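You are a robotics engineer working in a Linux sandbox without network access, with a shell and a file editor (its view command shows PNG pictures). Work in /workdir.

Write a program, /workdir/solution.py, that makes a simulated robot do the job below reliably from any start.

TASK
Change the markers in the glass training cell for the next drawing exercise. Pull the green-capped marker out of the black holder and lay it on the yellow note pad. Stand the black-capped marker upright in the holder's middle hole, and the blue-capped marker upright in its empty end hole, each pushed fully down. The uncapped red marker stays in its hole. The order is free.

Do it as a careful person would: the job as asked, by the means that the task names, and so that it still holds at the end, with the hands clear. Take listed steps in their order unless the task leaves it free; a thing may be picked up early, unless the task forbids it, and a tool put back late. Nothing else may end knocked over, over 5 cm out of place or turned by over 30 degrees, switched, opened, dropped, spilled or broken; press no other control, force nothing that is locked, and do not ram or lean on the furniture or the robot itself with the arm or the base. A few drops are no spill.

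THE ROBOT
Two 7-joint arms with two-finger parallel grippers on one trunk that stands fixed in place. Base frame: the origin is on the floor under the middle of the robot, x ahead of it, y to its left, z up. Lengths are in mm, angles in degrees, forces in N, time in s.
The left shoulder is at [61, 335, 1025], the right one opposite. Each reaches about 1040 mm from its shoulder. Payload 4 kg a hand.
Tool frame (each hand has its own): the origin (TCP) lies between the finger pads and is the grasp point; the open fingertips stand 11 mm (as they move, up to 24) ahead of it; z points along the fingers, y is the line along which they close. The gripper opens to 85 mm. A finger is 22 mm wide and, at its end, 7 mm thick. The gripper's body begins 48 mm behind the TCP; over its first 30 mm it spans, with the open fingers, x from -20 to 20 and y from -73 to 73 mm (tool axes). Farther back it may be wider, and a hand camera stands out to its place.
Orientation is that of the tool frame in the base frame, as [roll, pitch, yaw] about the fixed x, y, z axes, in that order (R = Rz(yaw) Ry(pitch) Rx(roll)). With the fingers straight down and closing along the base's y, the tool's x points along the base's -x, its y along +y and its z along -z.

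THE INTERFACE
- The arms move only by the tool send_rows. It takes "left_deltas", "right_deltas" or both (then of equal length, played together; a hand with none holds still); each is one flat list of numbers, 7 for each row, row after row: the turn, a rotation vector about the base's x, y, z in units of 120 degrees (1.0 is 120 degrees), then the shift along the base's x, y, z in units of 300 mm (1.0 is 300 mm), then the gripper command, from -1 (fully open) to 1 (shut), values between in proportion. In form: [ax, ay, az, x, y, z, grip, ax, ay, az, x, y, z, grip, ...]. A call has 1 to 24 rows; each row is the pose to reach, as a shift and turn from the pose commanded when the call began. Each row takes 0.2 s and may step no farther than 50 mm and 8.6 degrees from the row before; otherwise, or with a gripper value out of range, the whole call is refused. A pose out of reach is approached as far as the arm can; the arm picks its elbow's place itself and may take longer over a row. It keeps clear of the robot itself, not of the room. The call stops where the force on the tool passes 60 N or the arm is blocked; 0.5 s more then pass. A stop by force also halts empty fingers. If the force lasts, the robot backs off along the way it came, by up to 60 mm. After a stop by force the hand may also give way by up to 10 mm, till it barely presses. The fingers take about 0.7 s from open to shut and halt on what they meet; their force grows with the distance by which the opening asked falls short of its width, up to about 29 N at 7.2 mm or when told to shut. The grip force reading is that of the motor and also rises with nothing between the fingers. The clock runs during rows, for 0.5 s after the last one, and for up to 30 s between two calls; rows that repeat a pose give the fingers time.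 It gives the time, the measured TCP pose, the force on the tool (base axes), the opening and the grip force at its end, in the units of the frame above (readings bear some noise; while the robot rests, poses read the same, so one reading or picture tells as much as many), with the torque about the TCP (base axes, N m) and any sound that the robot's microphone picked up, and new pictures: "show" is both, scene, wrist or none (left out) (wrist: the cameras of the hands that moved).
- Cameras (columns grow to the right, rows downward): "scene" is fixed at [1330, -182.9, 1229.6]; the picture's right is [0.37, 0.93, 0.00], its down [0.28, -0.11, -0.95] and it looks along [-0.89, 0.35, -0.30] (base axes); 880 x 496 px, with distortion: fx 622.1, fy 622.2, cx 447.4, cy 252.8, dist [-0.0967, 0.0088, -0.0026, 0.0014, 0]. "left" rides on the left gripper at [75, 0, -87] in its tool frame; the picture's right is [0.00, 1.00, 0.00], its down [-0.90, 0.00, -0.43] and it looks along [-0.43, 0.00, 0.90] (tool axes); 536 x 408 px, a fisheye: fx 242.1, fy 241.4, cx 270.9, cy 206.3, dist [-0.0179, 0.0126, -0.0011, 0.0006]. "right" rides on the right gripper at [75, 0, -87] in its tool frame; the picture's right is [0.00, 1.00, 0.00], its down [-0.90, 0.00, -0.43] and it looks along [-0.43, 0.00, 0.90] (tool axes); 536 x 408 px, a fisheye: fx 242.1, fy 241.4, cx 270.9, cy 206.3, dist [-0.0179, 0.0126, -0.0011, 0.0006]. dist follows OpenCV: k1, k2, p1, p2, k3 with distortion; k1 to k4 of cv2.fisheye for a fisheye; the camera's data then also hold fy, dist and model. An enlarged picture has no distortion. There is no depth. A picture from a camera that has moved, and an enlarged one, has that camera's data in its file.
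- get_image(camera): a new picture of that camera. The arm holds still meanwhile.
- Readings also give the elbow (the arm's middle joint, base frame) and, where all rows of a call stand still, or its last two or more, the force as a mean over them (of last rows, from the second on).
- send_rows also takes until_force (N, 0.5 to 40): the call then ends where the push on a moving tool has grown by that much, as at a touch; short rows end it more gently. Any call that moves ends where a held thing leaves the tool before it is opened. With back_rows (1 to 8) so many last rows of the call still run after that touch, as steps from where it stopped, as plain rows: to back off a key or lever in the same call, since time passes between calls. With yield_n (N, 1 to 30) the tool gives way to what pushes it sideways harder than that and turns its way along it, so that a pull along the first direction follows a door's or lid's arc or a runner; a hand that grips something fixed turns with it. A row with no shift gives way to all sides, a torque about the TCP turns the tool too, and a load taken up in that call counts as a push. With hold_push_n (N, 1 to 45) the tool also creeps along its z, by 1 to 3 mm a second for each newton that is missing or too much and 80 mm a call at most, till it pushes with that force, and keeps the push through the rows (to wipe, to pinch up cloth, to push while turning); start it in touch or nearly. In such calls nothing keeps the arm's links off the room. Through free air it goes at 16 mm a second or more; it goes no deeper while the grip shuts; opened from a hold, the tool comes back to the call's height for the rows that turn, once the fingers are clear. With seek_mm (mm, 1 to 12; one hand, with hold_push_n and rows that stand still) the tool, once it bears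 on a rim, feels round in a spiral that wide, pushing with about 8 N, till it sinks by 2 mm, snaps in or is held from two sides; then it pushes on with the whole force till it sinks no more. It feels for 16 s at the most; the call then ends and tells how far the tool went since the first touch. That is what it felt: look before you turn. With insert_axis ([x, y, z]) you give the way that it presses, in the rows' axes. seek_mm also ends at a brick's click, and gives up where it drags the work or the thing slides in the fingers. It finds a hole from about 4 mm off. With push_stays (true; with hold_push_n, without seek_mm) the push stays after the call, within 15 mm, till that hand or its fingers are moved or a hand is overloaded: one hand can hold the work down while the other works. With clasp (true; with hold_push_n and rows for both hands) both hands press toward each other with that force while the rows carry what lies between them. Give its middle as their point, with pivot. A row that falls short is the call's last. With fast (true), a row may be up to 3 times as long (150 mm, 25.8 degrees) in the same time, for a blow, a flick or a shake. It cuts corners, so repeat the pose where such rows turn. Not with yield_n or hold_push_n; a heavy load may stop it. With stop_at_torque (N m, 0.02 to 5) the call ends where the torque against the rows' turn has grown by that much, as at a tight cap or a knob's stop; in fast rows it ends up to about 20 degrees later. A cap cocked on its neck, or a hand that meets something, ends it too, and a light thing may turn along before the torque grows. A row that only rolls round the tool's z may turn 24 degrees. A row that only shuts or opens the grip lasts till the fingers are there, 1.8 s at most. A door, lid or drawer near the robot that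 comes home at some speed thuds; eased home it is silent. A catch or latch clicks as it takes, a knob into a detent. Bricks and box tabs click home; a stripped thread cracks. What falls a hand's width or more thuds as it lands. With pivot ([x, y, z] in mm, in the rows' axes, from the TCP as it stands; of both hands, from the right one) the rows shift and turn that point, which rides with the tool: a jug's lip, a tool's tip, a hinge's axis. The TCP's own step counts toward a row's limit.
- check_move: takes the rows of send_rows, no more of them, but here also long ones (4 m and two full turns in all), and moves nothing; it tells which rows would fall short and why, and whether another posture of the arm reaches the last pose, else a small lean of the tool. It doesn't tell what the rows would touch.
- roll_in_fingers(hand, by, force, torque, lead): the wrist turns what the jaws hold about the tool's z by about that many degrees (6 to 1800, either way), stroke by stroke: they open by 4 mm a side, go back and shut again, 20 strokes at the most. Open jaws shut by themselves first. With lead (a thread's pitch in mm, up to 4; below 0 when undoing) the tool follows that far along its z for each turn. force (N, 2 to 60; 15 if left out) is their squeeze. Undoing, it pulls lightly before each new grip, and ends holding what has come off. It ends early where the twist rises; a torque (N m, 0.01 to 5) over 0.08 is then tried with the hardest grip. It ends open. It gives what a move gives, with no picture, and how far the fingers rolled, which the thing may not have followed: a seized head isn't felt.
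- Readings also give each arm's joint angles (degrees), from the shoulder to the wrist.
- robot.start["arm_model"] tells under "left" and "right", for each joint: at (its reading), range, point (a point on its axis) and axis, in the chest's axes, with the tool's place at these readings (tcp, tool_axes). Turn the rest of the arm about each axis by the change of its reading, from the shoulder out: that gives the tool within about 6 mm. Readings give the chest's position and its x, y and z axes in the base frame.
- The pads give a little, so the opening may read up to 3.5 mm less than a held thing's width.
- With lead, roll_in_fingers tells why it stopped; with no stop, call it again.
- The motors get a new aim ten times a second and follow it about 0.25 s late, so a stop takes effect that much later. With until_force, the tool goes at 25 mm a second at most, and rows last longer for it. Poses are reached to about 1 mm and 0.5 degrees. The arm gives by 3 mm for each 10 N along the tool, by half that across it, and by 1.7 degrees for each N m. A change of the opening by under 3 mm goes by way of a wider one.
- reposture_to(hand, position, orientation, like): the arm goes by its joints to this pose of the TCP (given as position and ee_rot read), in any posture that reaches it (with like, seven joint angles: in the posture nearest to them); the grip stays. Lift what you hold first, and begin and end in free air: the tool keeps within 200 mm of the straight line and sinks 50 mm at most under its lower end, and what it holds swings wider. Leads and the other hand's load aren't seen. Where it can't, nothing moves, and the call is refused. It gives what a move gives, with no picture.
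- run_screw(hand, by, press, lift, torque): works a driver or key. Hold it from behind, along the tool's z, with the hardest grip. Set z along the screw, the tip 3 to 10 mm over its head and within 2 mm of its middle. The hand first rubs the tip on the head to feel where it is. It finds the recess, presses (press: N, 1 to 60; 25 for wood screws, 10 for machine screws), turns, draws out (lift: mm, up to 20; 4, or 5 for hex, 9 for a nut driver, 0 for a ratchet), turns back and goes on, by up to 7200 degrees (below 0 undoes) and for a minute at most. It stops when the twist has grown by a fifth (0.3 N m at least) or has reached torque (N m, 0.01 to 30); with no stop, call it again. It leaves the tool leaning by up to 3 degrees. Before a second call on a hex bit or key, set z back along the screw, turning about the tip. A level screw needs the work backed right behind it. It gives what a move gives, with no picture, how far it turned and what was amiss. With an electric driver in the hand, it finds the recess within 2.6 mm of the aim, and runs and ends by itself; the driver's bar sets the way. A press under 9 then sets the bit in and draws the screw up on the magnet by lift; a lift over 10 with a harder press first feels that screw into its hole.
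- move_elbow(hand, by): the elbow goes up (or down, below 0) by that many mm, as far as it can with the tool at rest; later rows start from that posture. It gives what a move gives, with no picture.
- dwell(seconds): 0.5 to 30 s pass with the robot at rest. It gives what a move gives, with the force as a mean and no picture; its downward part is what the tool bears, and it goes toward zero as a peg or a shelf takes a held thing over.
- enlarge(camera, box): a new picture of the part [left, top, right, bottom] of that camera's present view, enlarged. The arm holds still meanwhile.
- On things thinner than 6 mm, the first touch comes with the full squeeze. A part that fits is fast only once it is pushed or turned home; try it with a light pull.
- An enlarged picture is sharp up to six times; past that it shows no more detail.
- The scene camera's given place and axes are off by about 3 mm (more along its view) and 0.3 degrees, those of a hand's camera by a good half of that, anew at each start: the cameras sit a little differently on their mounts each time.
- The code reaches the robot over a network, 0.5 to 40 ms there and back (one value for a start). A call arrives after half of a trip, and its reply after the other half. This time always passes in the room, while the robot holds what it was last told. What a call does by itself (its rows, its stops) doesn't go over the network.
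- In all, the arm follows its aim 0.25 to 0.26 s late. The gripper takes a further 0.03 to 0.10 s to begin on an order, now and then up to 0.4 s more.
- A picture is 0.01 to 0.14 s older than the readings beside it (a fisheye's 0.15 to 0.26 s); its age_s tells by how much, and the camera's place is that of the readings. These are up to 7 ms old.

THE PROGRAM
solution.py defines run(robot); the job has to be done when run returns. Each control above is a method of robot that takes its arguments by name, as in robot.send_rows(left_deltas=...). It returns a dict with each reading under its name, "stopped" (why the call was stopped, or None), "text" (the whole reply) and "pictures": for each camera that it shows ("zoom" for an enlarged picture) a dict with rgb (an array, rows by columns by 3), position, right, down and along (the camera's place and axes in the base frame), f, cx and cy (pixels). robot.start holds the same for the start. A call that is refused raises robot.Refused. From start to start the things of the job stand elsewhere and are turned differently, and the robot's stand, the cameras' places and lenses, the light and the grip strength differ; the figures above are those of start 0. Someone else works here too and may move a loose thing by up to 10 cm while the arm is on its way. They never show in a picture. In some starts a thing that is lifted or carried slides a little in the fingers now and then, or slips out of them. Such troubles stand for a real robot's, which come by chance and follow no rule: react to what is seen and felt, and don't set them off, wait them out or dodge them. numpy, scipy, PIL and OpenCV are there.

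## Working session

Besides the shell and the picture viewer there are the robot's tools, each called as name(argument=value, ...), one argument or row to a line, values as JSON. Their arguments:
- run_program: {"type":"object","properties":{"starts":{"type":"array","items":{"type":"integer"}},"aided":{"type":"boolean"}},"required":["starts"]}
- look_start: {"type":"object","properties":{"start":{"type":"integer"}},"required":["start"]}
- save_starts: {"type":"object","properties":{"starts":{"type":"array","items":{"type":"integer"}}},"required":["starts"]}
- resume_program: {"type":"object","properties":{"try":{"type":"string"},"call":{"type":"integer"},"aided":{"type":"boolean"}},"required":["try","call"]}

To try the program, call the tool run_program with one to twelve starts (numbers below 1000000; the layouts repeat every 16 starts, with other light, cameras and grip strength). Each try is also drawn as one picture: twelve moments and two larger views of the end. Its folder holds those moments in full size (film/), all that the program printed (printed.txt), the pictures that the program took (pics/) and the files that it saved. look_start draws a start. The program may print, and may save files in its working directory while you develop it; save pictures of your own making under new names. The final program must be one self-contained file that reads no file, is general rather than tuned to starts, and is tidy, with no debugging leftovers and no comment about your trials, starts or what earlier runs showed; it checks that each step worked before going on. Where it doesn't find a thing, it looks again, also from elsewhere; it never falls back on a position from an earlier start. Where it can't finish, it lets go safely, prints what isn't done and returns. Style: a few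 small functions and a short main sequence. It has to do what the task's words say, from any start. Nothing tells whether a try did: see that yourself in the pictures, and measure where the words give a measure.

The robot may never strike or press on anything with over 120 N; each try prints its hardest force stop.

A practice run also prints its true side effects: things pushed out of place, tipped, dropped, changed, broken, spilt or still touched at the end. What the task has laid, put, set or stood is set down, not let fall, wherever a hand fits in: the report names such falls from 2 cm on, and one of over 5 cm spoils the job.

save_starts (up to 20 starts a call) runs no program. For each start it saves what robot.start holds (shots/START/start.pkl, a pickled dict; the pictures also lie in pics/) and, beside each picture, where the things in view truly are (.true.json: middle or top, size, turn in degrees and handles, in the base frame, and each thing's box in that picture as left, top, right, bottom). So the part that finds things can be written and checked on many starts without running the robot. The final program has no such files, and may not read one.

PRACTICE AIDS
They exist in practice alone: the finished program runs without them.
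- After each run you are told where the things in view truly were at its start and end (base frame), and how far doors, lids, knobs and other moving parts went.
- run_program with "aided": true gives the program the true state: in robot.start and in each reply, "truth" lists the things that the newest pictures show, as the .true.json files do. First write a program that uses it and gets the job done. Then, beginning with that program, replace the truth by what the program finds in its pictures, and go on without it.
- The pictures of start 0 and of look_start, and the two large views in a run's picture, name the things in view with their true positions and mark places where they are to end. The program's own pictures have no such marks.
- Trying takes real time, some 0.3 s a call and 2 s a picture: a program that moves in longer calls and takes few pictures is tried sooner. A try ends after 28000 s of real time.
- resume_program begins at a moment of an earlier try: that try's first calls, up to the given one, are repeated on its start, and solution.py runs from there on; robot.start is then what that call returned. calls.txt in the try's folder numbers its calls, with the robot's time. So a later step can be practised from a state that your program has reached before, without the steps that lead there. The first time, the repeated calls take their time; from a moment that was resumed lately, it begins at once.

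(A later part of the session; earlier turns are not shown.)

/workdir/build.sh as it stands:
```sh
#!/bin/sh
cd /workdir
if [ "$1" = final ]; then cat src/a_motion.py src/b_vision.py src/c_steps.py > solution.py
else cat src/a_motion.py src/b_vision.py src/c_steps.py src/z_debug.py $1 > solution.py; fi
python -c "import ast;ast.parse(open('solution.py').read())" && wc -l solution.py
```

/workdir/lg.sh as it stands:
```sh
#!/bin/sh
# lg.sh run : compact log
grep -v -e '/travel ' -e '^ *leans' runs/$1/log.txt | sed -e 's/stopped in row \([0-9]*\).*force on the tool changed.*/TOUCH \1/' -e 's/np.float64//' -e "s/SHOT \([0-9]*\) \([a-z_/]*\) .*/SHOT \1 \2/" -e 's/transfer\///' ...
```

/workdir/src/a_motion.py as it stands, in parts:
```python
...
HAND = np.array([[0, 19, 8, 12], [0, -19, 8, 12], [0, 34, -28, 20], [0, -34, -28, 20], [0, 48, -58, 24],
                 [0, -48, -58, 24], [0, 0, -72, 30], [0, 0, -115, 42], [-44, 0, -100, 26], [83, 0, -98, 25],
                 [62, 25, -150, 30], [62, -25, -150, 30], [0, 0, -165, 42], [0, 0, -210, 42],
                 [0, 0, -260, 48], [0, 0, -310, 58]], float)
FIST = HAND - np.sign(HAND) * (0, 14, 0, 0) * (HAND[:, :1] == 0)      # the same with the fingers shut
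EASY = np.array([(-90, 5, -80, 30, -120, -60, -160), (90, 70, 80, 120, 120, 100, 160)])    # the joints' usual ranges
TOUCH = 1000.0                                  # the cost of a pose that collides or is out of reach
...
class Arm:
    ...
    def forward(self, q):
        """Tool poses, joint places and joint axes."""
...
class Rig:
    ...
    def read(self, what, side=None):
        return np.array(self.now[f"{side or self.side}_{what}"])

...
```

run_program(
  starts=[128,129,132,133],
  aided=true,
)

```text
start 128: the program ran to its end; ended at 876 s after 428 calls; force stops 0; side effects: none; picture: runs/024_start128/film.png
truly, at the start (base frame, mm): green marker middle [739.0, 281.0, 943.0], turned 180.0 degrees; note pad middle [695.0, -80.0, 850.0], turned 108.0 degrees; black marker middle [672.0, 255.0, 851.0], turned 159.0 degrees; black marker holder second hole top [778.0, 281.0, 877.0], turned -179.0 degrees; blue marker middle [766.0, 122.0, 851.0], turned -90.0 degrees; black marker holder third hole top [739.0, 281.0, 877.0], turned -179.0 degrees; cell door middle [251.0, 401.0, 1227.0], turned to 105.0 degrees (shut 0.0, open 110.0); marker cap middle [655.0, 202.0, 852.0], turned 159.0 degrees
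truly, at the end (base frame, mm): green marker middle [699.0, -76.0, 859.0], turned -85.0 degrees; note pad middle [695.0, -80.0, 850.0], turned 108.0 degrees; black marker middle [772.0, 295.0, 943.0], turned 10.0 degrees; black marker holder second hole top [772.0, 295.0, 877.0], turned 172.0 degrees; blue marker middle [733.0, 302.0, 943.0], turned -1.0 degrees; black marker holder third hole top [733.0, 301.0, 877.0], turned 172.0 degrees; cell door middle [251.0, 401.0, 1227.0], turned to 105.0 degrees (shut 0.0, open 110.0)
truly, parts that move: cell door turns from 0 (shut) to 110 (open) degrees: 105 at the start, 105 to 105 on the way, 105 at the end; toy car wheel turns from 0 (shut) to 360 (open) degrees: 0 at the start, 0 to 0 on the way, 0 at the end; toy car wheel turns from 0 (shut) to 360 (open) degrees: 0 at the start, 0 to 0 on the way, 0 at the end; toy car wheel turns from 0 (shut) to 360 (open) degrees: 0 at the start, 0 to 0 on the way, 0 at the end; toy car wheel turns from 0 (shut) to 360 (open) degrees: 0 at the start, 0 to 0 on the way, 0 at the end
SIDE black [108.8 -45.6 -31.2 -42.2]
SIDE blue [-64.5 -49.1  74.6 -32.9]
Done.
VERDICT tilt black 0.0 blue 1.0 green-pad [4. 4. 9.]
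cpu 141 {'REFUSED it found no way there; nothing moved': 1, 'something is in the way to the black marker': 2}

start 129: the program ran to its end; ended at 672 s after 349 calls; force stops 0; side effects: none; picture: runs/024_start129/film.png
truly, at the start (base frame, mm): green marker middle [689.0, 331.0, 943.0], turned 180.0 degrees; note pad middle [637.0, -30.0, 850.0], turned 137.0 degrees; black marker middle [622.0, 305.0, 851.0], turned 159.0 degrees; black marker holder second hole top [728.0, 332.0, 877.0], turned -179.0 degrees; blue marker middle [716.0, 172.0, 851.0], turned -90.0 degrees; black marker holder third hole top [689.0, 331.0, 877.0], turned -179.0 degrees; cell door middle [201.0, 451.0, 1227.0], turned to 105.0 degrees (shut 0.0, open 110.0); marker cap middle [605.0, 252.0, 852.0], turned 159.0 degrees; marker cap middle [689.0, 331.0, 999.0], turned 180.0 degrees
truly, at the end (base frame, mm): green marker middle [641.0, -32.0, 859.0], turned -73.0 degrees; note pad middle [638.0, -30.0, 850.0], turned 137.0 degrees; black marker middle [727.0, 342.0, 943.0], turned -106.0 degrees; black marker holder second hole top [728.0, 341.0, 877.0], turned 175.0 degrees; blue marker middle [688.0, 343.0, 943.0], turned -95.0 degrees; black marker holder third hole top [690.0, 344.0, 877.0], turned 175.0 degrees; cell door middle [201.0, 451.0, 1227.0], turned to 105.0 degrees (shut 0.0, open 110.0)
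truly, parts that move: cell door turns from 0 (shut) to 110 (open) degrees: 105 at the start, 105 to 105 on the way, 105 at the end; toy car wheel turns from 0 (shut) to 360 (open) degrees: 0 at the start, 0 to 0 on the way, 0 at the end; toy car wheel turns from 0 (shut) to 360 (open) degrees: 0 at the start, 0 to 0 on the way, 0 at the end; toy car wheel turns from 0 (shut) to 360 (open) degrees: 0 at the start, 0 to 0 on the way, 0 at the end; controller main switch turns from 0 (shut) to 90 (open) degrees: 90 at the start, 90 to 90 on the way, 90 at the end
SIDE black [ 98.6 -40.7 -41.2 -33.6]
SIDE blue [ 88.6 -36.2 -51.4 -34.6]
Done.
VERDICT tilt black 0.0 blue 0.0 green-pad [ 3. -2.  9.]
cpu 94 {'REFUSED it found no way there; nothing moved': 2}

start 132: the simulator could not run this start; take another

start 133: the program crashed; ended at 154 s after 82 calls; force stops 0; side effects: none; picture: runs/024_start133/film.png
truly, at the start (base frame, mm): green marker middle [739.0, 331.0, 943.0], turned 180.0 degrees; note pad middle [648.0, -39.0, 850.0], turned 56.0 degrees; black marker middle [672.0, 305.0, 851.0], turned 159.0 degrees; black marker holder second hole top [778.0, 331.0, 877.0], turned -179.0 degrees; blue marker middle [766.0, 172.0, 851.0], turned -90.0 degrees; black marker holder third hole top [739.0, 331.0, 877.0], turned -179.0 degrees; cell door middle [251.0, 451.0, 1227.0], turned to 105.0 degrees (shut 0.0, open 110.0); cell door handle middle [-15.0, 568.0, 1170.0], turned to 0.0 degrees (shut 0.0, open 90.0)
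truly, at the end (base frame, mm): green marker middle [658.0, -49.0, 859.0], turned -139.0 degrees; note pad middle [648.0, -39.0, 850.0], turned 56.0 degrees; black marker middle [786.0, 214.0, 851.0], turned -91.0 degrees; black marker holder second hole top [778.0, 331.0, 877.0], turned -179.0 degrees; blue marker middle [766.0, 172.0, 851.0], turned -90.0 degrees; black marker holder third hole top [739.0, 331.0, 877.0], turned -179.0 degrees; marker cap middle [621.0, -7.0, 860.0], turned -139.0 degrees; marker cap middle [730.0, 214.0, 852.0], turned -91.0 degrees; marker cap middle [822.0, 174.0, 852.0], turned -90.0 degrees; red marker middle [816.0, 332.0, 943.0], turned -180.0 degrees; black marker holder middle [789.0, 332.0, 876.0], turned -179.0 degrees; practice block middle [958.0, 248.0, 876.0], turned 167.0 degrees; peg middle [961.0, -15.0, 863.0], turned 180.0 degrees
truly, parts that move: cell door turns from 0 (shut) to 110 (open) degrees: 105 at the start, 105 to 105 on the way, 105 at the end; cell door handle turns from 0 (shut) to 90 (open) degrees: 0 at the start, 0 to 0 on the way, 0 at the end; toy car wheel turns from 0 (shut) to 360 (open) degrees: 0 at the start, 0 to 0 on the way, 0 at the end; toy car wheel turns from 0 (shut) to 360 (open) degrees: 0 at the start, 0 to 0 on the way, 0 at the end; toy car wheel turns from 0 (shut) to 360 (open) degrees: 0 at the start, 0 to 0 on the way, 0 at the end; controller main switch turns from 0 (shut) to 90 (open) degrees: 90 at the start, 90 to 90 on the way, 90 at the end; toy car wheel turns from 0 (shut) to 360 (open) degrees: 0 at the start, 0 to 0 on the way, 0 at the end
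Traceback (most recent call last):
ValueError: not enough values to unpack (expected 2, got 0)

During handling of the above exception, another exception occurred:

Traceback (most recent call last):
  File "solution.py", line 902, in run
    _run(Spy(robot))
    ~~~~^^^^^^^^^^^^
  File "solution.py", line 741, in run
    placed[colour] = rig.attempt(transfer, rig, colour)
                     ~~~~~~~~~~~^^^^^^^^^^^^^^^^^^^^^^^
  File "solution.py", line 257, in attempt
    return step(*arguments)
  File "solution.py", line 925, in transfer
    take(rig, colour, grip)
    ~~~~^^^^^^^^^^^^^^^^^^^
  File "solution.py", line 884, in take
    DBG['held0'] = inv(grip)
                   ~~~^^^^^^
numpy.linalg.LinAlgError: 0-dimensional array given. Array must be at least two-dimensional
```

```bash
cd /workdir; sh lg.sh 024_start128 | grep -E "nudge|STROKE|MOVED|Trouble|TAKE|lying black|lying blue|holder" | cut -c1-170 | head -120; grep -h REFUSED runs/024*/log.txt
```

```text
     holder score 0.99 (array([789.3, 279.3, 845. ]), (-0.7))
     lying black score 0.96 [695.4 319.6 850.8 650.8 186.9 850.8] ERR [ 3.3  1.7  0.9  1.4  2.3 -1.6] 
     lying blue score 0.88 [700.9 120.8 850.8 840.9 125.7 850.8] ERR [ 0.9  1.2  0.9  0.9  1.1 -1.6] 
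TAKE green 20 @72
     holder score 1.05 (array([789.8, 279.3, 845. ]), (-0.4))
     lying black score 0.96 [695.9 319.8 850.8 650.4 187.3 850.8] ERR [ 3.7  1.9  0.9  1.   2.8 -1.6] 
     lying blue score 0.87 [701.  121.  850.8 840.9 125.8 850.8] ERR [ 0.9  1.4  0.9  0.9  1.2 -1.6] 
TAKE black 30 @72
     lying black score 0.98 [694.8 317.8 850.8 650.7 184.9 850.8] ERR [ 2.6 -0.   0.9  1.3  0.4 -1.6] 
Trouble: REFUSED it found no way there; nothing moved [38 34 32 98 93 -4 44] [744 188 982]
     holder score 1.04 (array([789.3, 279.6, 845. ]), (-0.7))
     lying black score 0.94 [892.1 177.5 850.8 752.2 181.3 850.8] ERR [ 1.1 -1.5  0.9  1.2  2.3 -1.6] 
     lying blue score 0.87 [700.7 120.5 850.8 840.6 125.7 850.8] ERR [ 0.6  0.8  0.9  0.7  1.  -1.6] 
#81 t164 nudge/fingers p[ 626.9   83.5 1094.9] F[0.2 0.  1. ] w0.0    
STROKE tip [70.  28.5] shift [ 2.1 77.1] axis [ 50.6  21.  -83.7]
#86 t177 nudge/move p[809.  141.3 889.9] F[ 0.1  0.1 -0.3] w0.0    
#87 t181 nudge/move p[808.9 141.6 869.9] F[ 0.8 -0.8  0.2] w0.0   TOUCH 16
#88 t182 nudge/move p[808.3 140.4 872. ] F[-0.1  0.4  0.3] w0.0    
#89 t186 nudge/move p[810.3 218.4 871.7] F[ 0.  -1.4  0. ] w0.0    
#90 t189 nudge/move p[810.8 218.3 963.3] F[-0.5  1.   0.2] w0.0    
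#91 t191 nudge/fingers p[810.7 218.  963. ] F[ 0.1  0.7 -0.1] w32.2    
     holder score 1.09 (array([789.9, 279.1, 845. ]), (-0.1))
     lying black score 0.68 [898.6 233.4 850.8 758.7 237.  850.8] ERR [ 0.8 -0.9  0.9  0.5 -7.3 -1.6] 
     lying blue score 0.88 [701.2 120.2 850.8 841.1 125.6 850.8] ERR [ 1.1  0.6  0.9  1.1  1.  -1.6] 
     holder score 1.08 (array([790., 279., 845.]), (-0.1))
     lying black score 0.68 [898.6 233.5 850.8 758.6 237.1 850.8] ERR [ 0.8 -0.8  0.9  0.4 -7.2 -1.6] 
     lying blue score 0.88 [701.2 120.2 850.8 841.1 125.6 850.8] ERR [ 1.2  0.6  0.9  1.2  1.  -1.6] 
#106 t216 transfer/nudge/fingers p[ 626.8   83.6 1094.7] F[ 0.7  0.1 -0.5] w0.0    
STROKE tip [20.   6.3] shift [-90.    2.3] axis [ 50.6  21.1 -83.7]
#111 t229 transfer/nudge/move p[866.4 216.4 885.8] F[ 0.4  0.1 -0.6] w0.0    
#112 t232 transfer/nudge/move p[865.9 216.  870.9] F[0.  0.2 0.3] w0.0   TOUCH 13
#113 t236 transfer/nudge/move p[777.4 218.7 870.3] F[ 1.4 -0.9  3.8] w0.0    
#114 t239 transfer/nudge/move p[776.7 219.2 957.2] F[ 0.4 -0.6  0.2] w0.0    
#115 t241 transfer/nudge/fingers p[776.6 219.3 957.4] F[ 0.5 -0.5 -0.4] w32.0    
     holder score 1.10 (array([789.7, 279.6, 845. ]), (-0.4))
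     lying black score 0.64 [885.7 237.6 850.8 745.7 236.5 850.8] ERR [ 1.8 -1.1  0.9  1.6 -7.2 -1.6] 
     lying blue score 0.87 [701.2 120.6 850.8 841.1 125.7 850.8] ERR [ 1.1  1.   0.9  1.1  1.1 -1.6] 
#124 t258 transfer/nudge/fingers p[ 626.8   83.3 1094.9] F[0.1 0.  0. ] w0.0    
STROKE tip [20.   6.3] shift [-90.   -0.7] axis [ 49.8  22.8 -83.7]
#129 t271 transfer/nudge/move p[854.  223.6 888.3] F[ 0.2  0.1 -0.1] w0.0    
#130 t274 transfer/nudge/move p[853.8 223.7 874.5] F[ 0.  -0.1  0. ] w0.0   TOUCH 12
#131 t278 transfer/nudge/move p[764.5 222.  870.2] F[ 2.4 -0.9  4.1] w0.0    
#132 t281 transfer/nudge/move p[763.6 223.  958.3] F[ 0.   0.8 -0.9] w0.0    
#133 t282 transfer/nudge/fingers p[763.6 223.  958.3] F[-0.5 -0.2 -0.8] w32.1    
     holder score 1.02 (array([789.7, 279.7, 845. ]), (0.3))
     lying black score 0.70 [849.4 247.5 850.8 709.4 244.3 850.8] ERR [ 1.4  2.3  0.9  1.4  1.6 -1.6] 
     lying blue score 0.88 [701.1 120.4 850.8 841.  125.4 850.8] ERR [ 1.   0.8  0.9  1.1  0.8 -1.6] 
#142 t299 transfer/nudge/fingers p[ 626.4   83.6 1094.7] F[ 0.2 -0.5  0.7] w0.2    
STROKE tip [50.   6.3] shift [-90.   -2.1] axis [ 25.3  25.6 -93.3]
#147 t311 transfer/nudge/move p[788.  231.6 921.6] F[-0.1 -0.8  1.5] w0.2   TOUCH 13
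Trouble: something is in the way to the black marker
     holder score 1.07 (array([783.4, 286.9, 845. ]), (-4.1))
     lying black score 0.86 [849.2 245.6 850.8 709.2 245.  850.8] ERR [ 1.2  0.4  0.9  1.2  2.3 -1.6] 
     lying blue score 0.87 [700.7 120.7 850.8 840.6 126.  850.8] ERR [ 0.7  1.   0.9  0.7  1.3 -1.6] 
#164 t339 transfer/nudge/fingers p[ 563.9  -35.  1124.5] F[ 0.3  0.7 -0.3] w0.0    
STROKE tip [50.   1.5] shift [-90.   -0.4] axis [ 25.8  25.1 -93.3]
#170 t354 transfer/nudge/move p[792.9 233.3 892. ] F[0.  0.1 0.6] w0.0    
#171 t356 transfer/nudge/move p[793.2 233.1 878.3] F[ 0.3 -0.4  0.7] w0.0   TOUCH 12
#172 t361 transfer/nudge/move p[704.5 232.5 870.9] F[1.7 0.6 3.8] w0.0    
#173 t364 transfer/nudge/move p[703.2 232.3 957.5] F[ 1.1 -0.5  0.4] w0.0    
#174 t365 transfer/nudge/fingers p[703.2 232.3 957.6] F[ 0.1 -0.9  0.8] w32.0    
     holder score 0.88 (array([784.2, 288.8, 845. ]), (-5.1))
     lying black score 0.78 [814.2 251.5 850.8 674.5 261.  850.8] ERR [ 1.3 -0.   0.9  1.4  2.1 -1.5] 
     lying blue score 0.87 [701.1 120.6 850.8 841.  125.5 850.8] ERR [ 1.   1.   0.9  1.   0.9 -1.6] 
#183 t383 transfer/nudge/fingers p[ 626.8   83.3 1094.6] F[ 0.2 -0.3  0.4] w0.2    
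STROKE tip [20.   6.3] shift [-89.8   6.1] axis [ 27.5  23.2 -93.3]
#188 t395 transfer/nudge/move p[787.1 238.1 923.6] F[-0.5 -1.3  0.3] w0.2   TOUCH 13
Trouble: something is in the way to the black marker
     holder score 0.85 (array([784.4, 288.7, 845. ]), (-5.7))
     lying black score 0.78 [813.3 245.3 850.8 674.4 262.3 850.8] ERR [ 0.4 -6.2  0.9  1.2  3.4 -1.5] 
     lying blue score 0.87 [701.3 120.7 850.8 841.2 125.7 850.8] ERR [ 1.3  1.1  0.9  1.3  1.1 -1.6] 
#200 t418 transfer/nudge/fingers p[ 626.8   83.4 1095.1] F[-0.3  0.5  1.1] w0.0    
STROKE tip [50.   1.5] shift [-89.3  10.9] axis [ 28.7  21.7 -93.3]
#205 t431 transfer/nudge/move p[755.7 238.  891.3] F[ 0.3 -0.1  0.2] w0.0    
#206 t434 transfer/nudge/move p[755.6 237.4 875.1] F[-0.4 -0.3 -0.5] w0.0   TOUCH 13
#207 t438 transfer/nudge/move p[667.1 248.9 871.3] F[ 2.1 -0.1  4.3] w0.0    
#208 t441 transfer/nudge/move p[666.2 248.3 959.5] F[ 0.1  0.7 -0.4] w0.0    
#209 t443 transfer/nudge/fingers p[666.2 248.3 959.6] F[-1.2  0.   0.6] w32.0    
     holder score 1.01 (array([783.3, 291.4, 845. ]), (-7.4))
     lying black score 0.90 [769.3 246.8 850.8 635.3 287.3 850.8] ERR [ 0.  -5.   0.9  2.3  3.3 -1.6] 
     lying blue score 0.87 [700.7 120.8 850.8 840.6 125.8 850.8] ERR [ 0.6  1.2  0.9  0.6  1.2 -1.6] 
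#223 t465 transfer/nudge/fingers p[ 563.1  -34.5 1125. ] F[-0.3  0.5 -0.5] w0.0    
STROKE tip [125.  -24.1] shift [-20.3 -67. ] axis [ 14.5  47.9 -86.6]
#229 t480 transfer/nudge/move p[652.8 294.4 891.3] F[ 0.   1.1 -0.1] w0.0    
#230 t484 transfer/nudge/move p[653.  294.7 871.1] F[ 0.  -0.1  0.8] w0.0   TOUCH 16
#231 t484 transfer/nudge/move p[652.8 294.5 873.6] F[-0.7 -0.8  1. ] w0.0    
#232 t488 transfer/nudge/move p[632.4 227.2 873.3] F[ 0.5  0.3 -0.3] w0.0    
#233 t491 transfer/nudge/move p[632.4 227.5 963.5] F[ 0.7 -0.2 -0.3] w0.0    
#234 t493 transfer/nudge/fingers p[632.4 227.7 963.5] F[-0.8  0.4  0.3] w31.9    
     holder score 0.94 (array([784.2, 291.7, 845. ]), (-7.6))
     lying black score 0.92 [768.6 256.5 850.8 634.9 215.  850.8] ERR [ 1.7  0.7  0.9  1.5  1.2 -1.6] 
     lying blue score 0.88 [701.1 120.5 850.8 841.  125.4 850.8] ERR [ 1.   0.9  0.9  1.   0.8 -1.6] 
TAKE black 20 @72
     lying black score 0.96 [767.1 254.7 850.8 633.9 211.6 850.8] ERR [ 0.2 -1.1  0.9  0.5 -2.2 -1.6] 
     holder score 0.98 (array([783.5, 291.6, 845. ]), (-7.2))
     lying blue score 0.88 [700.2 121.3 850.8 840.1 126.1 850.8] ERR [ 0.2  1.7  0.9  0.2  1.5 -1.6] 
TAKE blue -15 @72
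     lying blue score 0.94 [700.4 121.1 850.8 840.3 126.2 850.8] ERR [ 0.3  1.4  0.9  0.3  1.6 -1.6] 
     holder score 0.96 (array([784.2, 291.2, 845. ]), (-6.8))
     lying blue score 0.85 [712.7 200.7 850.8 851.6 183.1 850.8] ERR [ 1.2  0.5  0.9  1.2  0.3 -1.6] 
#309 t632 nudge/fingers p[ 626.9   83.6 1094.9] F[ 0.3 -0.5 -0.7] w0.0    
STROKE tip [ 70.  -28.5] shift [ 9.5 75.5] axis [ 28.8  21.6 -93.3]
#314 t645 nudge/move p[770.9 154.5 892.5] F[ 0.2  0.4 -0.1] w0.0    
#315 t649 nudge/move p[771.3 153.8 871.2] F[0.3 0.3 1.6] w0.0   TOUCH 17
#316 t650 nudge/move p[771.3 154.  873.5] F[-0.2 -0.3  0.5] w0.0    
#317 t654 nudge/move p[780.7 228.9 874.7] F[ 0.4 -1.   2.8] w0.0    
#318 t657 nudge/move p[780.5 228.8 964.1] F[0.5 0.8 0.7] w0.0    
#319 t659 nudge/fingers p[780.5 228.8 963.8] F[ 0.  -1.3 -0.5] w32.0    
     holder score 1.00 (array([784.1, 291.6, 845. ]), (-7.6))
     lying blue score 0.75 [713.7 251.5 850.8 853.7 249.2 850.8] ERR [ 0.6 -0.9  0.9  0.7  1.8 -1.6] 
     holder score 1.01 (array([784.2, 291.5, 845. ]), (-7.5))
     lying blue score 0.74 [713.7 251.5 850.8 853.7 249.  850.8] ERR [ 0.7 -0.9  0.9  0.7  1.7 -1.6] 
#334 t682 transfer/nudge/fingers p[ 626.7   83.4 1095.2] F[ 0.1 -0.2 -0.3] w0.0    
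STROKE tip [90.  -1.5] shift [-90.    1.6] axis [ 50.4  21.5 -83.7]
#339 t694 transfer/nudge/move p[791.  238.8 889.4] F[ 0.7 -0.5 -1.1] w0.0    
#340 t697 transfer/nudge/move p[791.8 237.8 877.4] F[ 0.1 -0.1  1.4] w0.0   TOUCH 11
#341 t701 transfer/nudge/move p[700.9 239.9 871.3] F[-0.1 -0.8 -0.3] w0.0    
#342 t704 transfer/nudge/move p[702.2 240.2 962.6] F[-0.3  0.1  0.5] w0.0    
#343 t706 transfer/nudge/fingers p[701.6 239.5 962.7] F[ 0.  -0.6  0.7] w32.1    
     holder score 1.01 (array([784. , 290.9, 845. ]), (-6.5))
Trouble: REFUSED it found no way there; nothing moved [38 34 32 98 93 -4 44] [744 188 982]
cpu 141 {'REFUSED it found no way there; nothing moved': 1, 'something is in the way to the black marker': 2}
Trouble: REFUSED it found no way there; nothing moved [ 31  28  27 108 105  -5  43] [682 233 962]
Trouble: REFUSED it found no way there; nothing moved [ 56  44  51  98 111  -2 -37] [742 170 971]
cpu 94 {'REFUSED it found no way there; nothing moved': 2}
Trouble: REFUSED it found no way there; nothing moved [ 29  38  38  89 118 -29  27] [754 235 962]
Trouble: REFUSED it found no way there; nothing moved [ 32  33  29 102  89  -3  47] [731 234 963]
```

```bash
cd /workdir; cat e23.py; cat e24.py | head -40; cat src/y_stress.py
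```

```text
from e17 import *
import collections
def best_drag(rig, marker):
    roll, lean, spin, y = grid(np.s_[-30:31:15], np.s_[-45:46:15], np.s_[0:360:90], np.s_[-5:6:5]).T
    hands = frame(roll=roll) @ frame(0, y, RADIUS, 0, lean) @ frame(yaw=spin, roll=180) @ frame(z=-24)
    signs = np.array([-1, 1]); ends = marker @ frame(80 * signs)
    room, far = room_around(rig, ends), np.linalg.norm((ends @ frame(70))[:, :3, 3] - rig.shoulder(), axis=1)
    cost = 0.7 * np.maximum(far, 700) - room.clip(0, 90).mean(1) + TOUCH*3 * (room.min(1) < min(15, room_around(rig, marker).min() - 6))
    for k in np.argsort(cost):
        if cost[k] > 3*TOUCH: break
        for x in (-20, 15, -50):
            starts = marker @ frame(70 + x * signs[k]) @ hands; stops = marker @ frame(70 + (x + 90) * signs[k]) @ hands
            ways = np.stack([up(starts, 90), starts, stops, up(stops, 90)], 1)
            costs = rig.postures(ways, 6)[0].min(1) + 3 * np.abs(roll)
            if costs.min() < TOUCH: return signs[k], roll[costs.argmin()]
    raise Trouble('x')
r=np.random.default_rng(int(sys.argv[1])); res=collections.Counter()
for run in sys.argv[2:]:
    n=int(run.split('start')[1])
    S=pickle.load(open(f'runs/{run}/shots.pkl','rb'))
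    s=[s for s in S if len(s['seen'])==6][0]
    rig=make(n,s['cell']); base={k:v for k,v in s['seen'].items() if k not in ('black','green')}; H=base['holder']
    cases=[('side',H@frame(x,-36-g,RADIUS,a)@frame(-70)) for x,g,a in ((-40,0,0),(-10,0,180),(15,0,0),(35,0,180),(10,14,5),(0,28,180))]
    cases+=[('end',H@frame(-72-g,y,RADIUS,a)@frame(-70)) for y,g,a in ((-20,0,90),(-45,0,-90),(-20,20,-90))]
    cases+=[('wall',rig.cell@frame(x,y,RADIUS,a)@frame(-70)) for x,y,a in ((80,301,0),(80,275,180),(8,200,90),(8,60,-90),(318,120,90),(270,215,30),(305,235,90))]
    for tag,m0 in cases:
      out=[]
      for mode in ('push',):
        m=m0; log=[]
        for k in range(4):
            rig.seen=dict(base,black=m); rig.grip=AJAR
            g=best_grip(rig,ALL_GRIPS,turned(m))
            if g is not None: log.append(name(g)); break
            rig.seen.pop('black'); rig.grip=SHUT
            try:
                if mode=='drag':
                    sg,ro=best_drag(rig,m); m=m@frame(55*sg); log.append(f'd{sg}/{ro}')
                else:
                    w=best_stroke(rig,m)[0][0]
                    a,b=(inv(m)@w[1]@frame(z=24))[:2,3],(inv(m)@w[2]@frame(z=24))[:2,3]; dx,dy=b-a; l=(a[0]-70)/55
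                    m=m@frame(70+.6*dx,dy*(.8-.37*abs(l)),0,.35*l*dy)@frame(-70); log.append(f'{a.round()}{dx:.0f}')
            except Trouble: log.append('STUCK'); break
        out.append(' '.join(log))
        if len(log)==1 and log[0]!='STUCK': break
      print(n,tag,(inv(rig.cell)@m0@frame(70))[:2,3].round(),' | '.join(out),flush=True)
from ev import *
import cv2
img=np.full((900,1400,3),255,np.uint8)
def px(p): return (int(700-2*p[1]),int(800-2*p[0]))
cv2.rectangle(img,px((0,308)),px((328,-308)),(0,0,0),1); cv2.rectangle(img,px((155,285)),px((287,225)),(0,0,0),2)
n=0
for f in sorted(glob.glob('runs/01[1-57]_start*/shots.pkl')):
    last={}
    for s in pickle.load(open(f,'rb')):
        if 'survey' not in s['tag'] or not s['truth']: continue
        d=[t for t in s['truth'] if t['name']=='black marker holder']
        if not d: continue
        H=frame(*d[0]['centre'][:2],FLOOR,d[0]['yaw']+179.6); C=last.setdefault('C',H@frame(-221,-255))
        for c,col in (('green',(0,160,0)),('black',(60,60,60)),('blue',(255,0,0))):
            e=true_ends(s['truth'],c)
            if e is None or e[:,2].max()>900: continue
            e=carry(inv(C),e)
            if c in last and np.abs(last[c]-e).max()<15: continue
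            last[c]=e; n+=1
            cv2.line(img,px(e[0]),px(e[1]),col,1,cv2.LINE_AA)
print(n); cv2.imwrite('pics/a.png',img)


# ================================================================ practice harness: random drops while carrying
_plain = Spy.__getattr__


def _dropping(self, name):
    call = _plain(self, name)

    def wrapped(**k):
        r = call(**k)
        rig = DBG.get('rig')
        luck = DBG.setdefault('luck', np.random.default_rng(int(self.start['pictures']['scene']['rgb'].sum())))
        chance = 0
        if rig is not None and rig.held is not None and name in ('reposture_to', 'send_rows') and not r['stopped'] and 'until_force' not in k:
            T = frame(*r[rig.side + '_position'], *r[rig.side + '_ee_rot'][::-1]) @ rig.held
            near = box_gaps(thing_boxes({'holder': rig.seen['holder']}), carry(T, [[70, 0, 0]]) * (1, 1, 0) + (0, 0, 870))[0]
            chance = (0.05 if near < 5 else 0.35 if near < 70 else 0.06) * (T[2, 3] > 900)
        if luck.random() < chance and DBG.setdefault('drops', 0) < 6:
            DBG['drops'] += 1
            v = luck.normal(size=3) * 0.02
            print('DROP at', np.array(r[rig.side + '_position']))
            _plain(self, 'send_rows')(**{rig.side + '_deltas': [0, 0, 0, *v, 0.6, 0, 0, 0, *(2 * v), 0.6, 0, 0, 0, *(3 * v), 0.6]})
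            r = _plain(self, 'send_rows')(**{rig.side + '_deltas': [0, 0, 0, 0, 0, 0, 1] * 3})
            r['stopped'] = 'harness'
        return r
    return wrapped


Spy.__getattr__ = _dropping
```

```bash
cd /workdir; cat e17.py | head -30; nproc; ./build.sh; python e23.py 1 023_start128 023_start138 > /tmp/a1.txt 2>&1 &
cd /workdir; sed 's/^import collections/import collections, sys\nM=sys.modules[Rig.__module__] if Rig.__module__ in sys.modules else None\nG=Rig.risk.__globals__\nG["FIST"]=np.r_[G["FIST"],[[5,0,17,8],[-5,0,17,8]]]/' e23.py > e25.py; python e25.py 1 023_start128 023_start138 > /tmp/a2.txt 2>&1; wait; paste -d'\n' /tmp/a1.txt /tmp/a2.txt | cut -c1-170
```

```text
"""Stuck cases of a stress run, replanned offline."""
from ev import *
class Fake:
    Refused=KeyError
    def __init__(s,start): s.start=start; s.now=dict(start)
    def reposture_to(s,hand,position,orientation,like):
        s.now=dict(s.now); s.now[hand+'_position']=position; s.now[hand+'_ee_rot']=orientation; s.now[hand+'_joint angles']=like; s.now['stopped']=None; return s.now
def make(n,cell=None):
    st=pickle.load(open(f'shots/{n%16}/start.pkl','rb'))
    cell=find_cell(st['pictures'].values()) if cell is None else cell
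    rig=Rig(Fake(st),cell)
    idle, working = sorted(rig.arms, key=lambda side: -np.linalg.norm(rig.arms[side].point[1] - carry(cell, [[150, 150, 0]])))
    rig.use(idle); park(rig); rig.use(working)
    rig.travel([[rig.cell @ frame(*VIEWS[0], yaw, -15, 180)] for yaw in (0, -10)])
    return rig
def name(g): return None if g is None else f"{np.degrees(np.arcsin(-g[2,0])):.0f}@{g[0,3]:.0f}{'r' if g[1,1]>0 else ''}"
if __name__=='__main__':
  for n,cs in {112:'black',113:'black',114:'green black blue',116:'green black blue',117:'black',118:'black',119:'green',120:'black',121:'green blue',122:'black',123:'green black blue'}.items():
    S=pickle.load(open(f'runs/013_start{n}/shots.pkl','rb'))[-1]
    rig=make(n,S['cell']); rig.seen=S['seen']
    for c in cs.split():
        t=time.time(); print(n,c,name(best_grip(rig,ALL_GRIPS,turned(rig.seen[c]))),round(time.time()-t,1),flush=True)
2
906 solution.py
128 side [176. 227.] -0@8
128 side [176. 227.] -0@8
128 side [206. 226.] [20.  6.]90 -0@115
128 side [206. 226.] [20.  6.]90 -0@115
128 side [231. 225.] [120.  -6.]-90 -0@8
128 side [231. 225.] [120.  -6.]-90 -0@8
128 side [251. 225.] [20.  3.]90 20@132
128 side [251. 225.] [20.  7.]90 20@132
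128 side [226. 211.] [120.  -1.]-90 -0@8
128 side [226. 211.] [120.  -1.]-90 -0@8
128 side [215. 198.] -60@132r
128 side [215. 198.] -60@132r
128 end [145. 244.] -15@25
128 end [145. 244.] -15@25
128 end [144. 219.] 20@95
128 end [144. 219.] 20@95
128 end [125. 244.] 20@115
128 end [125. 244.] 20@115
128 wall [ 80. 301.] [20. -7.]90 STUCK
128 wall [ 80. 301.] [20. -7.]90 STUCK
128 wall [ 80. 275.] [ 70. -24.]0 -0@72
128 wall [ 80. 275.] [ 70. -20.]0 -0@72
128 wall [  8. 200.] -30@72
128 wall [  8. 200.] -30@72
128 wall [ 8. 60.] 20@72
128 wall [ 8. 60.] 20@72
128 wall [318. 120.] [20.  3.]90 [55.  3.]-90 [20.  3.]90 [55.  3.]-90
128 wall [318. 120.] [20.  3.]90 [55.  3.]-90 [20.  3.]90 [55.  3.]-90
128 wall [270. 215.] -30@8
128 wall [270. 215.] -30@8
128 wall [305. 235.] [55.  3.]-90 [55.  3.]-90 [20.  3.]90 [55.  3.]-90
128 wall [305. 235.] [55.  3.]-90 [55.  3.]-90 [20.  3.]90 [55.  3.]-90
138 side [173. 221.] -0@8
138 side [173. 221.] -0@8
138 side [203. 222.] [20.  6.]90 20@95
138 side [203. 222.] [20.  6.]90 20@95
138 side [228. 223.] [120.  -6.]-90 -0@8
138 side [228. 223.] [120.  -6.]-90 -0@8
138 side [248. 223.] [ 15. -26.]0 -0@25
138 side [248. 223.] [ 15. -26.]0 -0@25
138 side [224. 209.] [120.  -1.]-90 -0@8
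138 side [224. 209.] [120.  -1.]-90 -0@8
138 side [214. 194.] -60@132r
138 side [214. 194.] -60@132r
138 end [141. 236.] -15@25
138 end [141. 236.] -15@25
138 end [142. 211.] 20@95
138 end [142. 211.] 20@95
138 end [121. 235.] 20@115
138 end [121. 235.] 20@115
138 wall [ 80. 301.] [20. -7.]90 STUCK
138 wall [ 80. 301.] [20. -7.]90 STUCK
138 wall [ 80. 275.] [ 70. -24.]0 -0@72
138 wall [ 80. 275.] [ 70. -20.]0 -0@72
138 wall [  8. 200.] -30@72
138 wall [  8. 200.] -30@72
138 wall [ 8. 60.] -0@72
138 wall [ 8. 60.] -0@72
138 wall [318. 120.] [55.  6.]-90 [90.  6.]-90 [50.  6.]90 [20.  6.]90
138 wall [318. 120.] [55.  6.]-90 [90.  6.]-90 [50.  6.]90 [20.  6.]90
138 wall [270. 215.] -60@8
138 wall [270. 215.] -60@8
138 wall [305. 235.] [120.   5.]-90 [120.   0.]-90 [55.  5.]-90 [55.  5.]-90
138 wall [305. 235.] [120.   5.]-90 [120.   0.]-90 [55.  5.]-90 [55.  5.]-90
```

```bash
cd /workdir; python - <<'E'
p='src/a_motion.py'; s=open(p).read()
s=s.replace('''FIST = HAND - np.sign(HAND) * (0, 14, 0, 0) * (HAND[:, :1] == 0)      # the same with the fingers shut
''','''# The same with the fingers shut, which brings their tips forward.
FIST = np.r_[HAND - np.sign(HAND) * (0, 14, 0, 0) * (HAND[:, :1] == 0), [[5, 0, 17, 8], [-5, 0, 17, 8]]]
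''')
open(p,'w').write(s)
E
./build.sh src/y_stress.py
```

```text
937 solution.py
```

run_program(
  starts=[140,141,142,143,144,145],
  aided=true,
)

```text
start 140: the program ran to its end; ended at 547 s after 277 calls; force stops 0; side effects: none; picture: runs/025_start140/film.png
truly, at the start (base frame, mm): green marker middle [689.0, 331.0, 943.0], turned -180.0 degrees; note pad middle [627.0, 8.0, 850.0], turned 142.0 degrees; black marker middle [622.0, 306.0, 851.0], turned 159.0 degrees; black marker holder second hole top [728.0, 332.0, 877.0], turned -179.0 degrees; blue marker middle [716.0, 172.0, 851.0], turned -90.0 degrees; black marker holder third hole top [689.0, 331.0, 877.0], turned -179.0 degrees; cell door middle [201.0, 451.0, 1227.0], turned to 105.0 degrees (shut 0.0, open 110.0); marker cap middle [605.0, 252.0, 852.0], turned 159.0 degrees
truly, at the end (base frame, mm): green marker middle [626.0, 7.0, 859.0], turned -52.0 degrees; note pad middle [627.0, 8.0, 850.0], turned 142.0 degrees; black marker middle [728.0, 331.0, 943.0], turned -116.0 degrees; black marker holder second hole top [728.0, 332.0, 877.0], turned -179.0 degrees; blue marker middle [689.0, 330.0, 943.0], turned -98.0 degrees; black marker holder third hole top [689.0, 331.0, 877.0], turned -179.0 degrees; cell door middle [201.0, 451.0, 1227.0], turned to 105.0 degrees (shut 0.0, open 110.0)
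truly, parts that move: cell door turns from 0 (shut) to 110 (open) degrees: 105 at the start, 105 to 105 on the way, 105 at the end; toy car wheel turns from 0 (shut) to 360 (open) degrees: 0 at the start, 0 to 0 on the way, 0 at the end; toy car wheel turns from 0 (shut) to 360 (open) degrees: 0 at the start, 0 to 0 on the way, 0 at the end; toy car wheel turns from 0 (shut) to 360 (open) degrees: 0 at the start, 0 to 0 on the way, 0 at the end; toy car wheel turns from 0 (shut) to 360 (open) degrees: 0 at the start, 0 to 0 on the way, 0 at the end; controller main switch turns from 0 (shut) to 90 (open) degrees: 90 at the start, 90 to 90 on the way, 90 at the end
MOVED black marker [622. 306. 851.] [614. 308. 851.] #27-28
Done.
VERDICT tilt black 0.0 blue 0.0 green-pad [-1. -1.  9.]
cpu 109 {'the marker slipped out of the fingers': 6}

start 141: the program ran to its end; ended at 708 s after 358 calls; force stops 0; side effects: none; picture: runs/025_start141/film.png
truly, at the start (base frame, mm): green marker middle [739.0, 381.0, 943.0], turned 180.0 degrees; note pad middle [755.0, 18.0, 848.0], turned -161.0 degrees; black marker middle [672.0, 355.0, 851.0], turned 159.0 degrees; blue marker middle [766.0, 222.0, 851.0], turned -90.0 degrees; black marker holder third hole top [739.0, 381.0, 877.0], turned -179.0 degrees; cell door middle [251.0, 501.0, 1227.0], turned to 105.0 degrees (shut 0.0, open 110.0); marker cap middle [739.0, 381.0, 999.0], turned 180.0 degrees; marker cap middle [655.0, 302.0, 852.0], turned 159.0 degrees
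truly, at the end (base frame, mm): green marker middle [758.0, 20.0, 857.0], turned -128.0 degrees; note pad middle [755.0, 18.0, 848.0], turned -161.0 degrees; black marker middle [778.0, 383.0, 943.0], turned -145.0 degrees; black marker holder second hole top [778.0, 382.0, 877.0], turned -179.0 degrees; blue marker middle [740.0, 383.0, 943.0], turned -105.0 degrees; black marker holder third hole top [739.0, 382.0, 877.0], turned -179.0 degrees; cell door middle [251.0, 501.0, 1227.0], turned to 105.0 degrees (shut 0.0, open 110.0)
truly, parts that move: cell door turns from 0 (shut) to 110 (open) degrees: 105 at the start, 105 to 105 on the way, 105 at the end; toy car wheel turns from 0 (shut) to 360 (open) degrees: 0 at the start, 0 to 0 on the way, 0 at the end; toy car wheel turns from 0 (shut) to 360 (open) degrees: 0 at the start, 0 to 0 on the way, 0 at the end; toy car wheel turns from 0 (shut) to 360 (open) degrees: 0 at the start, 0 to 0 on the way, 0 at the end; controller main switch turns from 0 (shut) to 90 (open) degrees: 90 at the start, 90 to 90 on the way, 90 at the end; toy car wheel turns from 0 (shut) to 360 (open) degrees: 0 at the start, 0 to 0 on the way, 0 at the end
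Done.
VERDICT tilt black 0.0 blue 0.0 green-pad [3. 2. 9.]
cpu 132 {'the marker slipped out of the fingers': 8}

start 142: the program ran to its end; ended at 514 s after 263 calls; force stops 0; side effects: none; picture: runs/025_start142/film.png
truly, at the start (base frame, mm): green marker middle [689.0, 331.0, 943.0], turned 180.0 degrees; note pad middle [683.0, -69.0, 848.0], turned 43.0 degrees; black marker middle [622.0, 305.0, 851.0], turned 159.0 degrees; black marker holder second hole top [728.0, 332.0, 877.0], turned -179.0 degrees; blue marker middle [716.0, 172.0, 851.0], turned -90.0 degrees; black marker holder third hole top [689.0, 331.0, 877.0], turned -179.0 degrees; cell door middle [201.0, 451.0, 1227.0], turned to 105.0 degrees (shut 0.0, open 110.0); marker cap middle [605.0, 252.0, 852.0], turned 159.0 degrees; marker cap middle [689.0, 331.0, 999.0], turned 180.0 degrees
truly, at the end (base frame, mm): green marker middle [688.0, -68.0, 857.0], turned -136.0 degrees; note pad middle [682.0, -70.0, 848.0], turned 44.0 degrees; black marker middle [729.0, 333.0, 943.0], turned 77.0 degrees; black marker holder second hole top [728.0, 331.0, 877.0], turned -179.0 degrees; blue marker middle [689.0, 332.0, 943.0], turned -99.0 degrees; black marker holder third hole top [689.0, 331.0, 877.0], turned -179.0 degrees; cell door middle [201.0, 451.0, 1227.0], turned to 105.0 degrees (shut 0.0, open 110.0)
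truly, parts that move: cell door turns from 0 (shut) to 110 (open) degrees: 105 at the start, 105 to 105 on the way, 105 at the end; toy car wheel turns from 0 (shut) to 360 (open) degrees: 0 at the start, 0 to 0 on the way, 0 at the end; toy car wheel turns from 0 (shut) to 360 (open) degrees: 0 at the start, 0 to 0 on the way, 0 at the end; toy car wheel turns from 0 (shut) to 360 (open) degrees: 0 at the start, 0 to 0 on the way, 0 at the end; toy car wheel turns from 0 (shut) to 360 (open) degrees: 0 at the start, 0 to 0 on the way, 0 at the end; controller main switch turns from 0 (shut) to 90 (open) degrees: 90 at the start, 90 to 90 on the way, 90 at the end
Done.
VERDICT tilt black 0.0 blue 0.0 green-pad [6. 2. 9.]
cpu 92 {'the marker slipped out of the fingers': 4}

start 143: the program ran to its end; ended at 812 s after 420 calls; force stops 0; side effects: none; picture: runs/025_start143/film.png
truly, at the start (base frame, mm): green marker middle [689.0, 281.0, 943.0], turned -180.0 degrees; note pad middle [601.0, -66.0, 850.0], turned -111.0 degrees; black marker middle [622.0, 256.0, 851.0], turned 159.0 degrees; black marker holder second hole top [728.0, 282.0, 877.0], turned -179.0 degrees; blue marker middle [716.0, 122.0, 851.0], turned -90.0 degrees; black marker holder third hole top [689.0, 281.0, 877.0], turned -179.0 degrees; cell door middle [201.0, 401.0, 1227.0], turned to 105.0 degrees (shut 0.0, open 110.0); marker cap middle [605.0, 202.0, 852.0], turned 159.0 degrees; marker cap middle [689.0, 281.0, 999.0], turned -180.0 degrees
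truly, at the end (base frame, mm): green marker middle [602.0, -66.0, 859.0], turned -136.0 degrees; note pad middle [601.0, -66.0, 850.0], turned -111.0 degrees; black marker middle [729.0, 282.0, 943.0], turned -113.0 degrees; black marker holder second hole top [728.0, 282.0, 877.0], turned -179.0 degrees; blue marker middle [690.0, 283.0, 943.0], turned -97.0 degrees; black marker holder third hole top [689.0, 281.0, 877.0], turned -179.0 degrees; cell door middle [201.0, 401.0, 1227.0], turned to 105.0 degrees (shut 0.0, open 110.0); cell door handle middle [-65.0, 518.0, 1170.0], turned to 0.0 degrees (shut 0.0, open 90.0)
truly, parts that move: cell door turns from 0 (shut) to 110 (open) degrees: 105 at the start, 105 to 105 on the way, 105 at the end; toy car wheel turns from 0 (shut) to 360 (open) degrees: 0 at the start, 0 to 0 on the way, 0 at the end; toy car wheel turns from 0 (shut) to 360 (open) degrees: 0 at the start, 0 to 0 on the way, 0 at the end; toy car wheel turns from 0 (shut) to 360 (open) degrees: 0 at the start, 0 to 0 on the way, 0 at the end; controller main switch turns from 0 (shut) to 90 (open) degrees: 90 at the start, 90 to 90 on the way, 90 at the end; cell door handle turns from 0 (shut) to 90 (open) degrees: 0 at the start, 0 to 0 on the way, 0 at the end
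Done.
VERDICT tilt black 0.0 blue 0.0 green-pad [1. 0. 9.]
cpu 159 {'the marker slipped out of the fingers': 9}

start 144: the program ran to its end; ended at 852 s after 430 calls; force stops 0; side effects: none; picture: runs/025_start144/film.png
truly, at the start (base frame, mm): green marker middle [739.0, 281.0, 943.0], turned 180.0 degrees; note pad middle [695.0, -80.0, 850.0], turned 108.0 degrees; black marker middle [672.0, 255.0, 851.0], turned 159.0 degrees; black marker holder second hole top [778.0, 281.0, 877.0], turned -179.0 degrees; blue marker middle [766.0, 122.0, 851.0], turned -90.0 degrees; black marker holder third hole top [739.0, 281.0, 877.0], turned -179.0 degrees; cell door middle [251.0, 401.0, 1227.0], turned to 105.0 degrees (shut 0.0, open 110.0); cell door handle middle [-15.0, 518.0, 1170.0], turned to 0.0 degrees (shut 0.0, open 90.0); marker cap middle [655.0, 202.0, 852.0], turned 159.0 degrees
truly, at the end (base frame, mm): green marker middle [701.0, -81.0, 859.0], turned -97.0 degrees; note pad middle [695.0, -80.0, 850.0], turned 108.0 degrees; black marker middle [633.0, 59.0, 851.0], turned 148.0 degrees; black marker holder second hole top [778.0, 281.0, 877.0], turned -179.0 degrees; blue marker middle [739.0, 280.0, 943.0], turned -143.0 degrees; black marker holder third hole top [739.0, 281.0, 877.0], turned -179.0 degrees; cell door middle [251.0, 401.0, 1227.0], turned to 105.0 degrees (shut 0.0, open 110.0); cell door handle middle [-15.0, 518.0, 1170.0], turned to 0.0 degrees (shut 0.0, open 90.0)
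truly, parts that move: cell door turns from 0 (shut) to 110 (open) degrees: 105 at the start, 105 to 105 on the way, 105 at the end; cell door handle turns from 0 (shut) to 90 (open) degrees: 0 at the start, 0 to 0 on the way, 0 at the end; toy car wheel turns from 0 (shut) to 360 (open) degrees: 0 at the start, 0 to 0 on the way, 0 at the end; toy car wheel turns from 0 (shut) to 360 (open) degrees: 0 at the start, 0 to 0 on the way, 0 at the end; toy car wheel turns from 0 (shut) to 360 (open) degrees: 0 at the start, 0 to 0 on the way, 0 at the end; controller main switch turns from 0 (shut) to 90 (open) degrees: 90 at the start, 90 to 90 on the way, 90 at the end
MOVED blue marker [766. 122. 851.] [766.  87. 851.] #316-317
Not done: the black marker.
VERDICT tilt black 89.0 blue 0.0 red 93.0 green-pad [ 6. -1.  9.]
cpu 168 {'the marker slipped out of the fingers': 8}

start 145: the program ran to its end; ended at 497 s after 257 calls; force stops 0; side effects: none; picture: runs/025_start145/film.png
truly, at the start (base frame, mm): green marker middle [689.0, 331.0, 943.0], turned 180.0 degrees; note pad middle [637.0, -30.0, 850.0], turned 137.0 degrees; black marker middle [622.0, 305.0, 851.0], turned 159.0 degrees; black marker holder second hole top [728.0, 332.0, 877.0], turned -179.0 degrees; blue marker middle [716.0, 172.0, 851.0], turned -90.0 degrees; black marker holder third hole top [689.0, 331.0, 877.0], turned -179.0 degrees; cell door middle [201.0, 451.0, 1227.0], turned to 105.0 degrees (shut 0.0, open 110.0); marker cap middle [605.0, 252.0, 852.0], turned 159.0 degrees; marker cap middle [689.0, 331.0, 999.0], turned 180.0 degrees
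truly, at the end (base frame, mm): green marker middle [641.0, -27.0, 859.0], turned -14.0 degrees; note pad middle [637.0, -30.0, 850.0], turned 137.0 degrees; black marker middle [727.0, 330.0, 943.0], turned -169.0 degrees; black marker holder second hole top [728.0, 331.0, 877.0], turned -179.0 degrees; blue marker middle [688.0, 330.0, 943.0], turned -95.0 degrees; black marker holder third hole top [689.0, 331.0, 877.0], turned -179.0 degrees; cell door middle [201.0, 451.0, 1227.0], turned to 105.0 degrees (shut 0.0, open 110.0)
truly, parts that move: cell door turns from 0 (shut) to 110 (open) degrees: 105 at the start, 105 to 105 on the way, 105 at the end; toy car wheel turns from 0 (shut) to 360 (open) degrees: 0 at the start, 0 to 0 on the way, 0 at the end; toy car wheel turns from 0 (shut) to 360 (open) degrees: 0 at the start, 0 to 0 on the way, 0 at the end; toy car wheel turns from 0 (shut) to 360 (open) degrees: 0 at the start, 0 to 0 on the way, 0 at the end
Done.
VERDICT tilt black 0.0 blue 0.0 green-pad [4. 3. 9.]
cpu 96 {'the marker slipped out of the fingers': 6}
```

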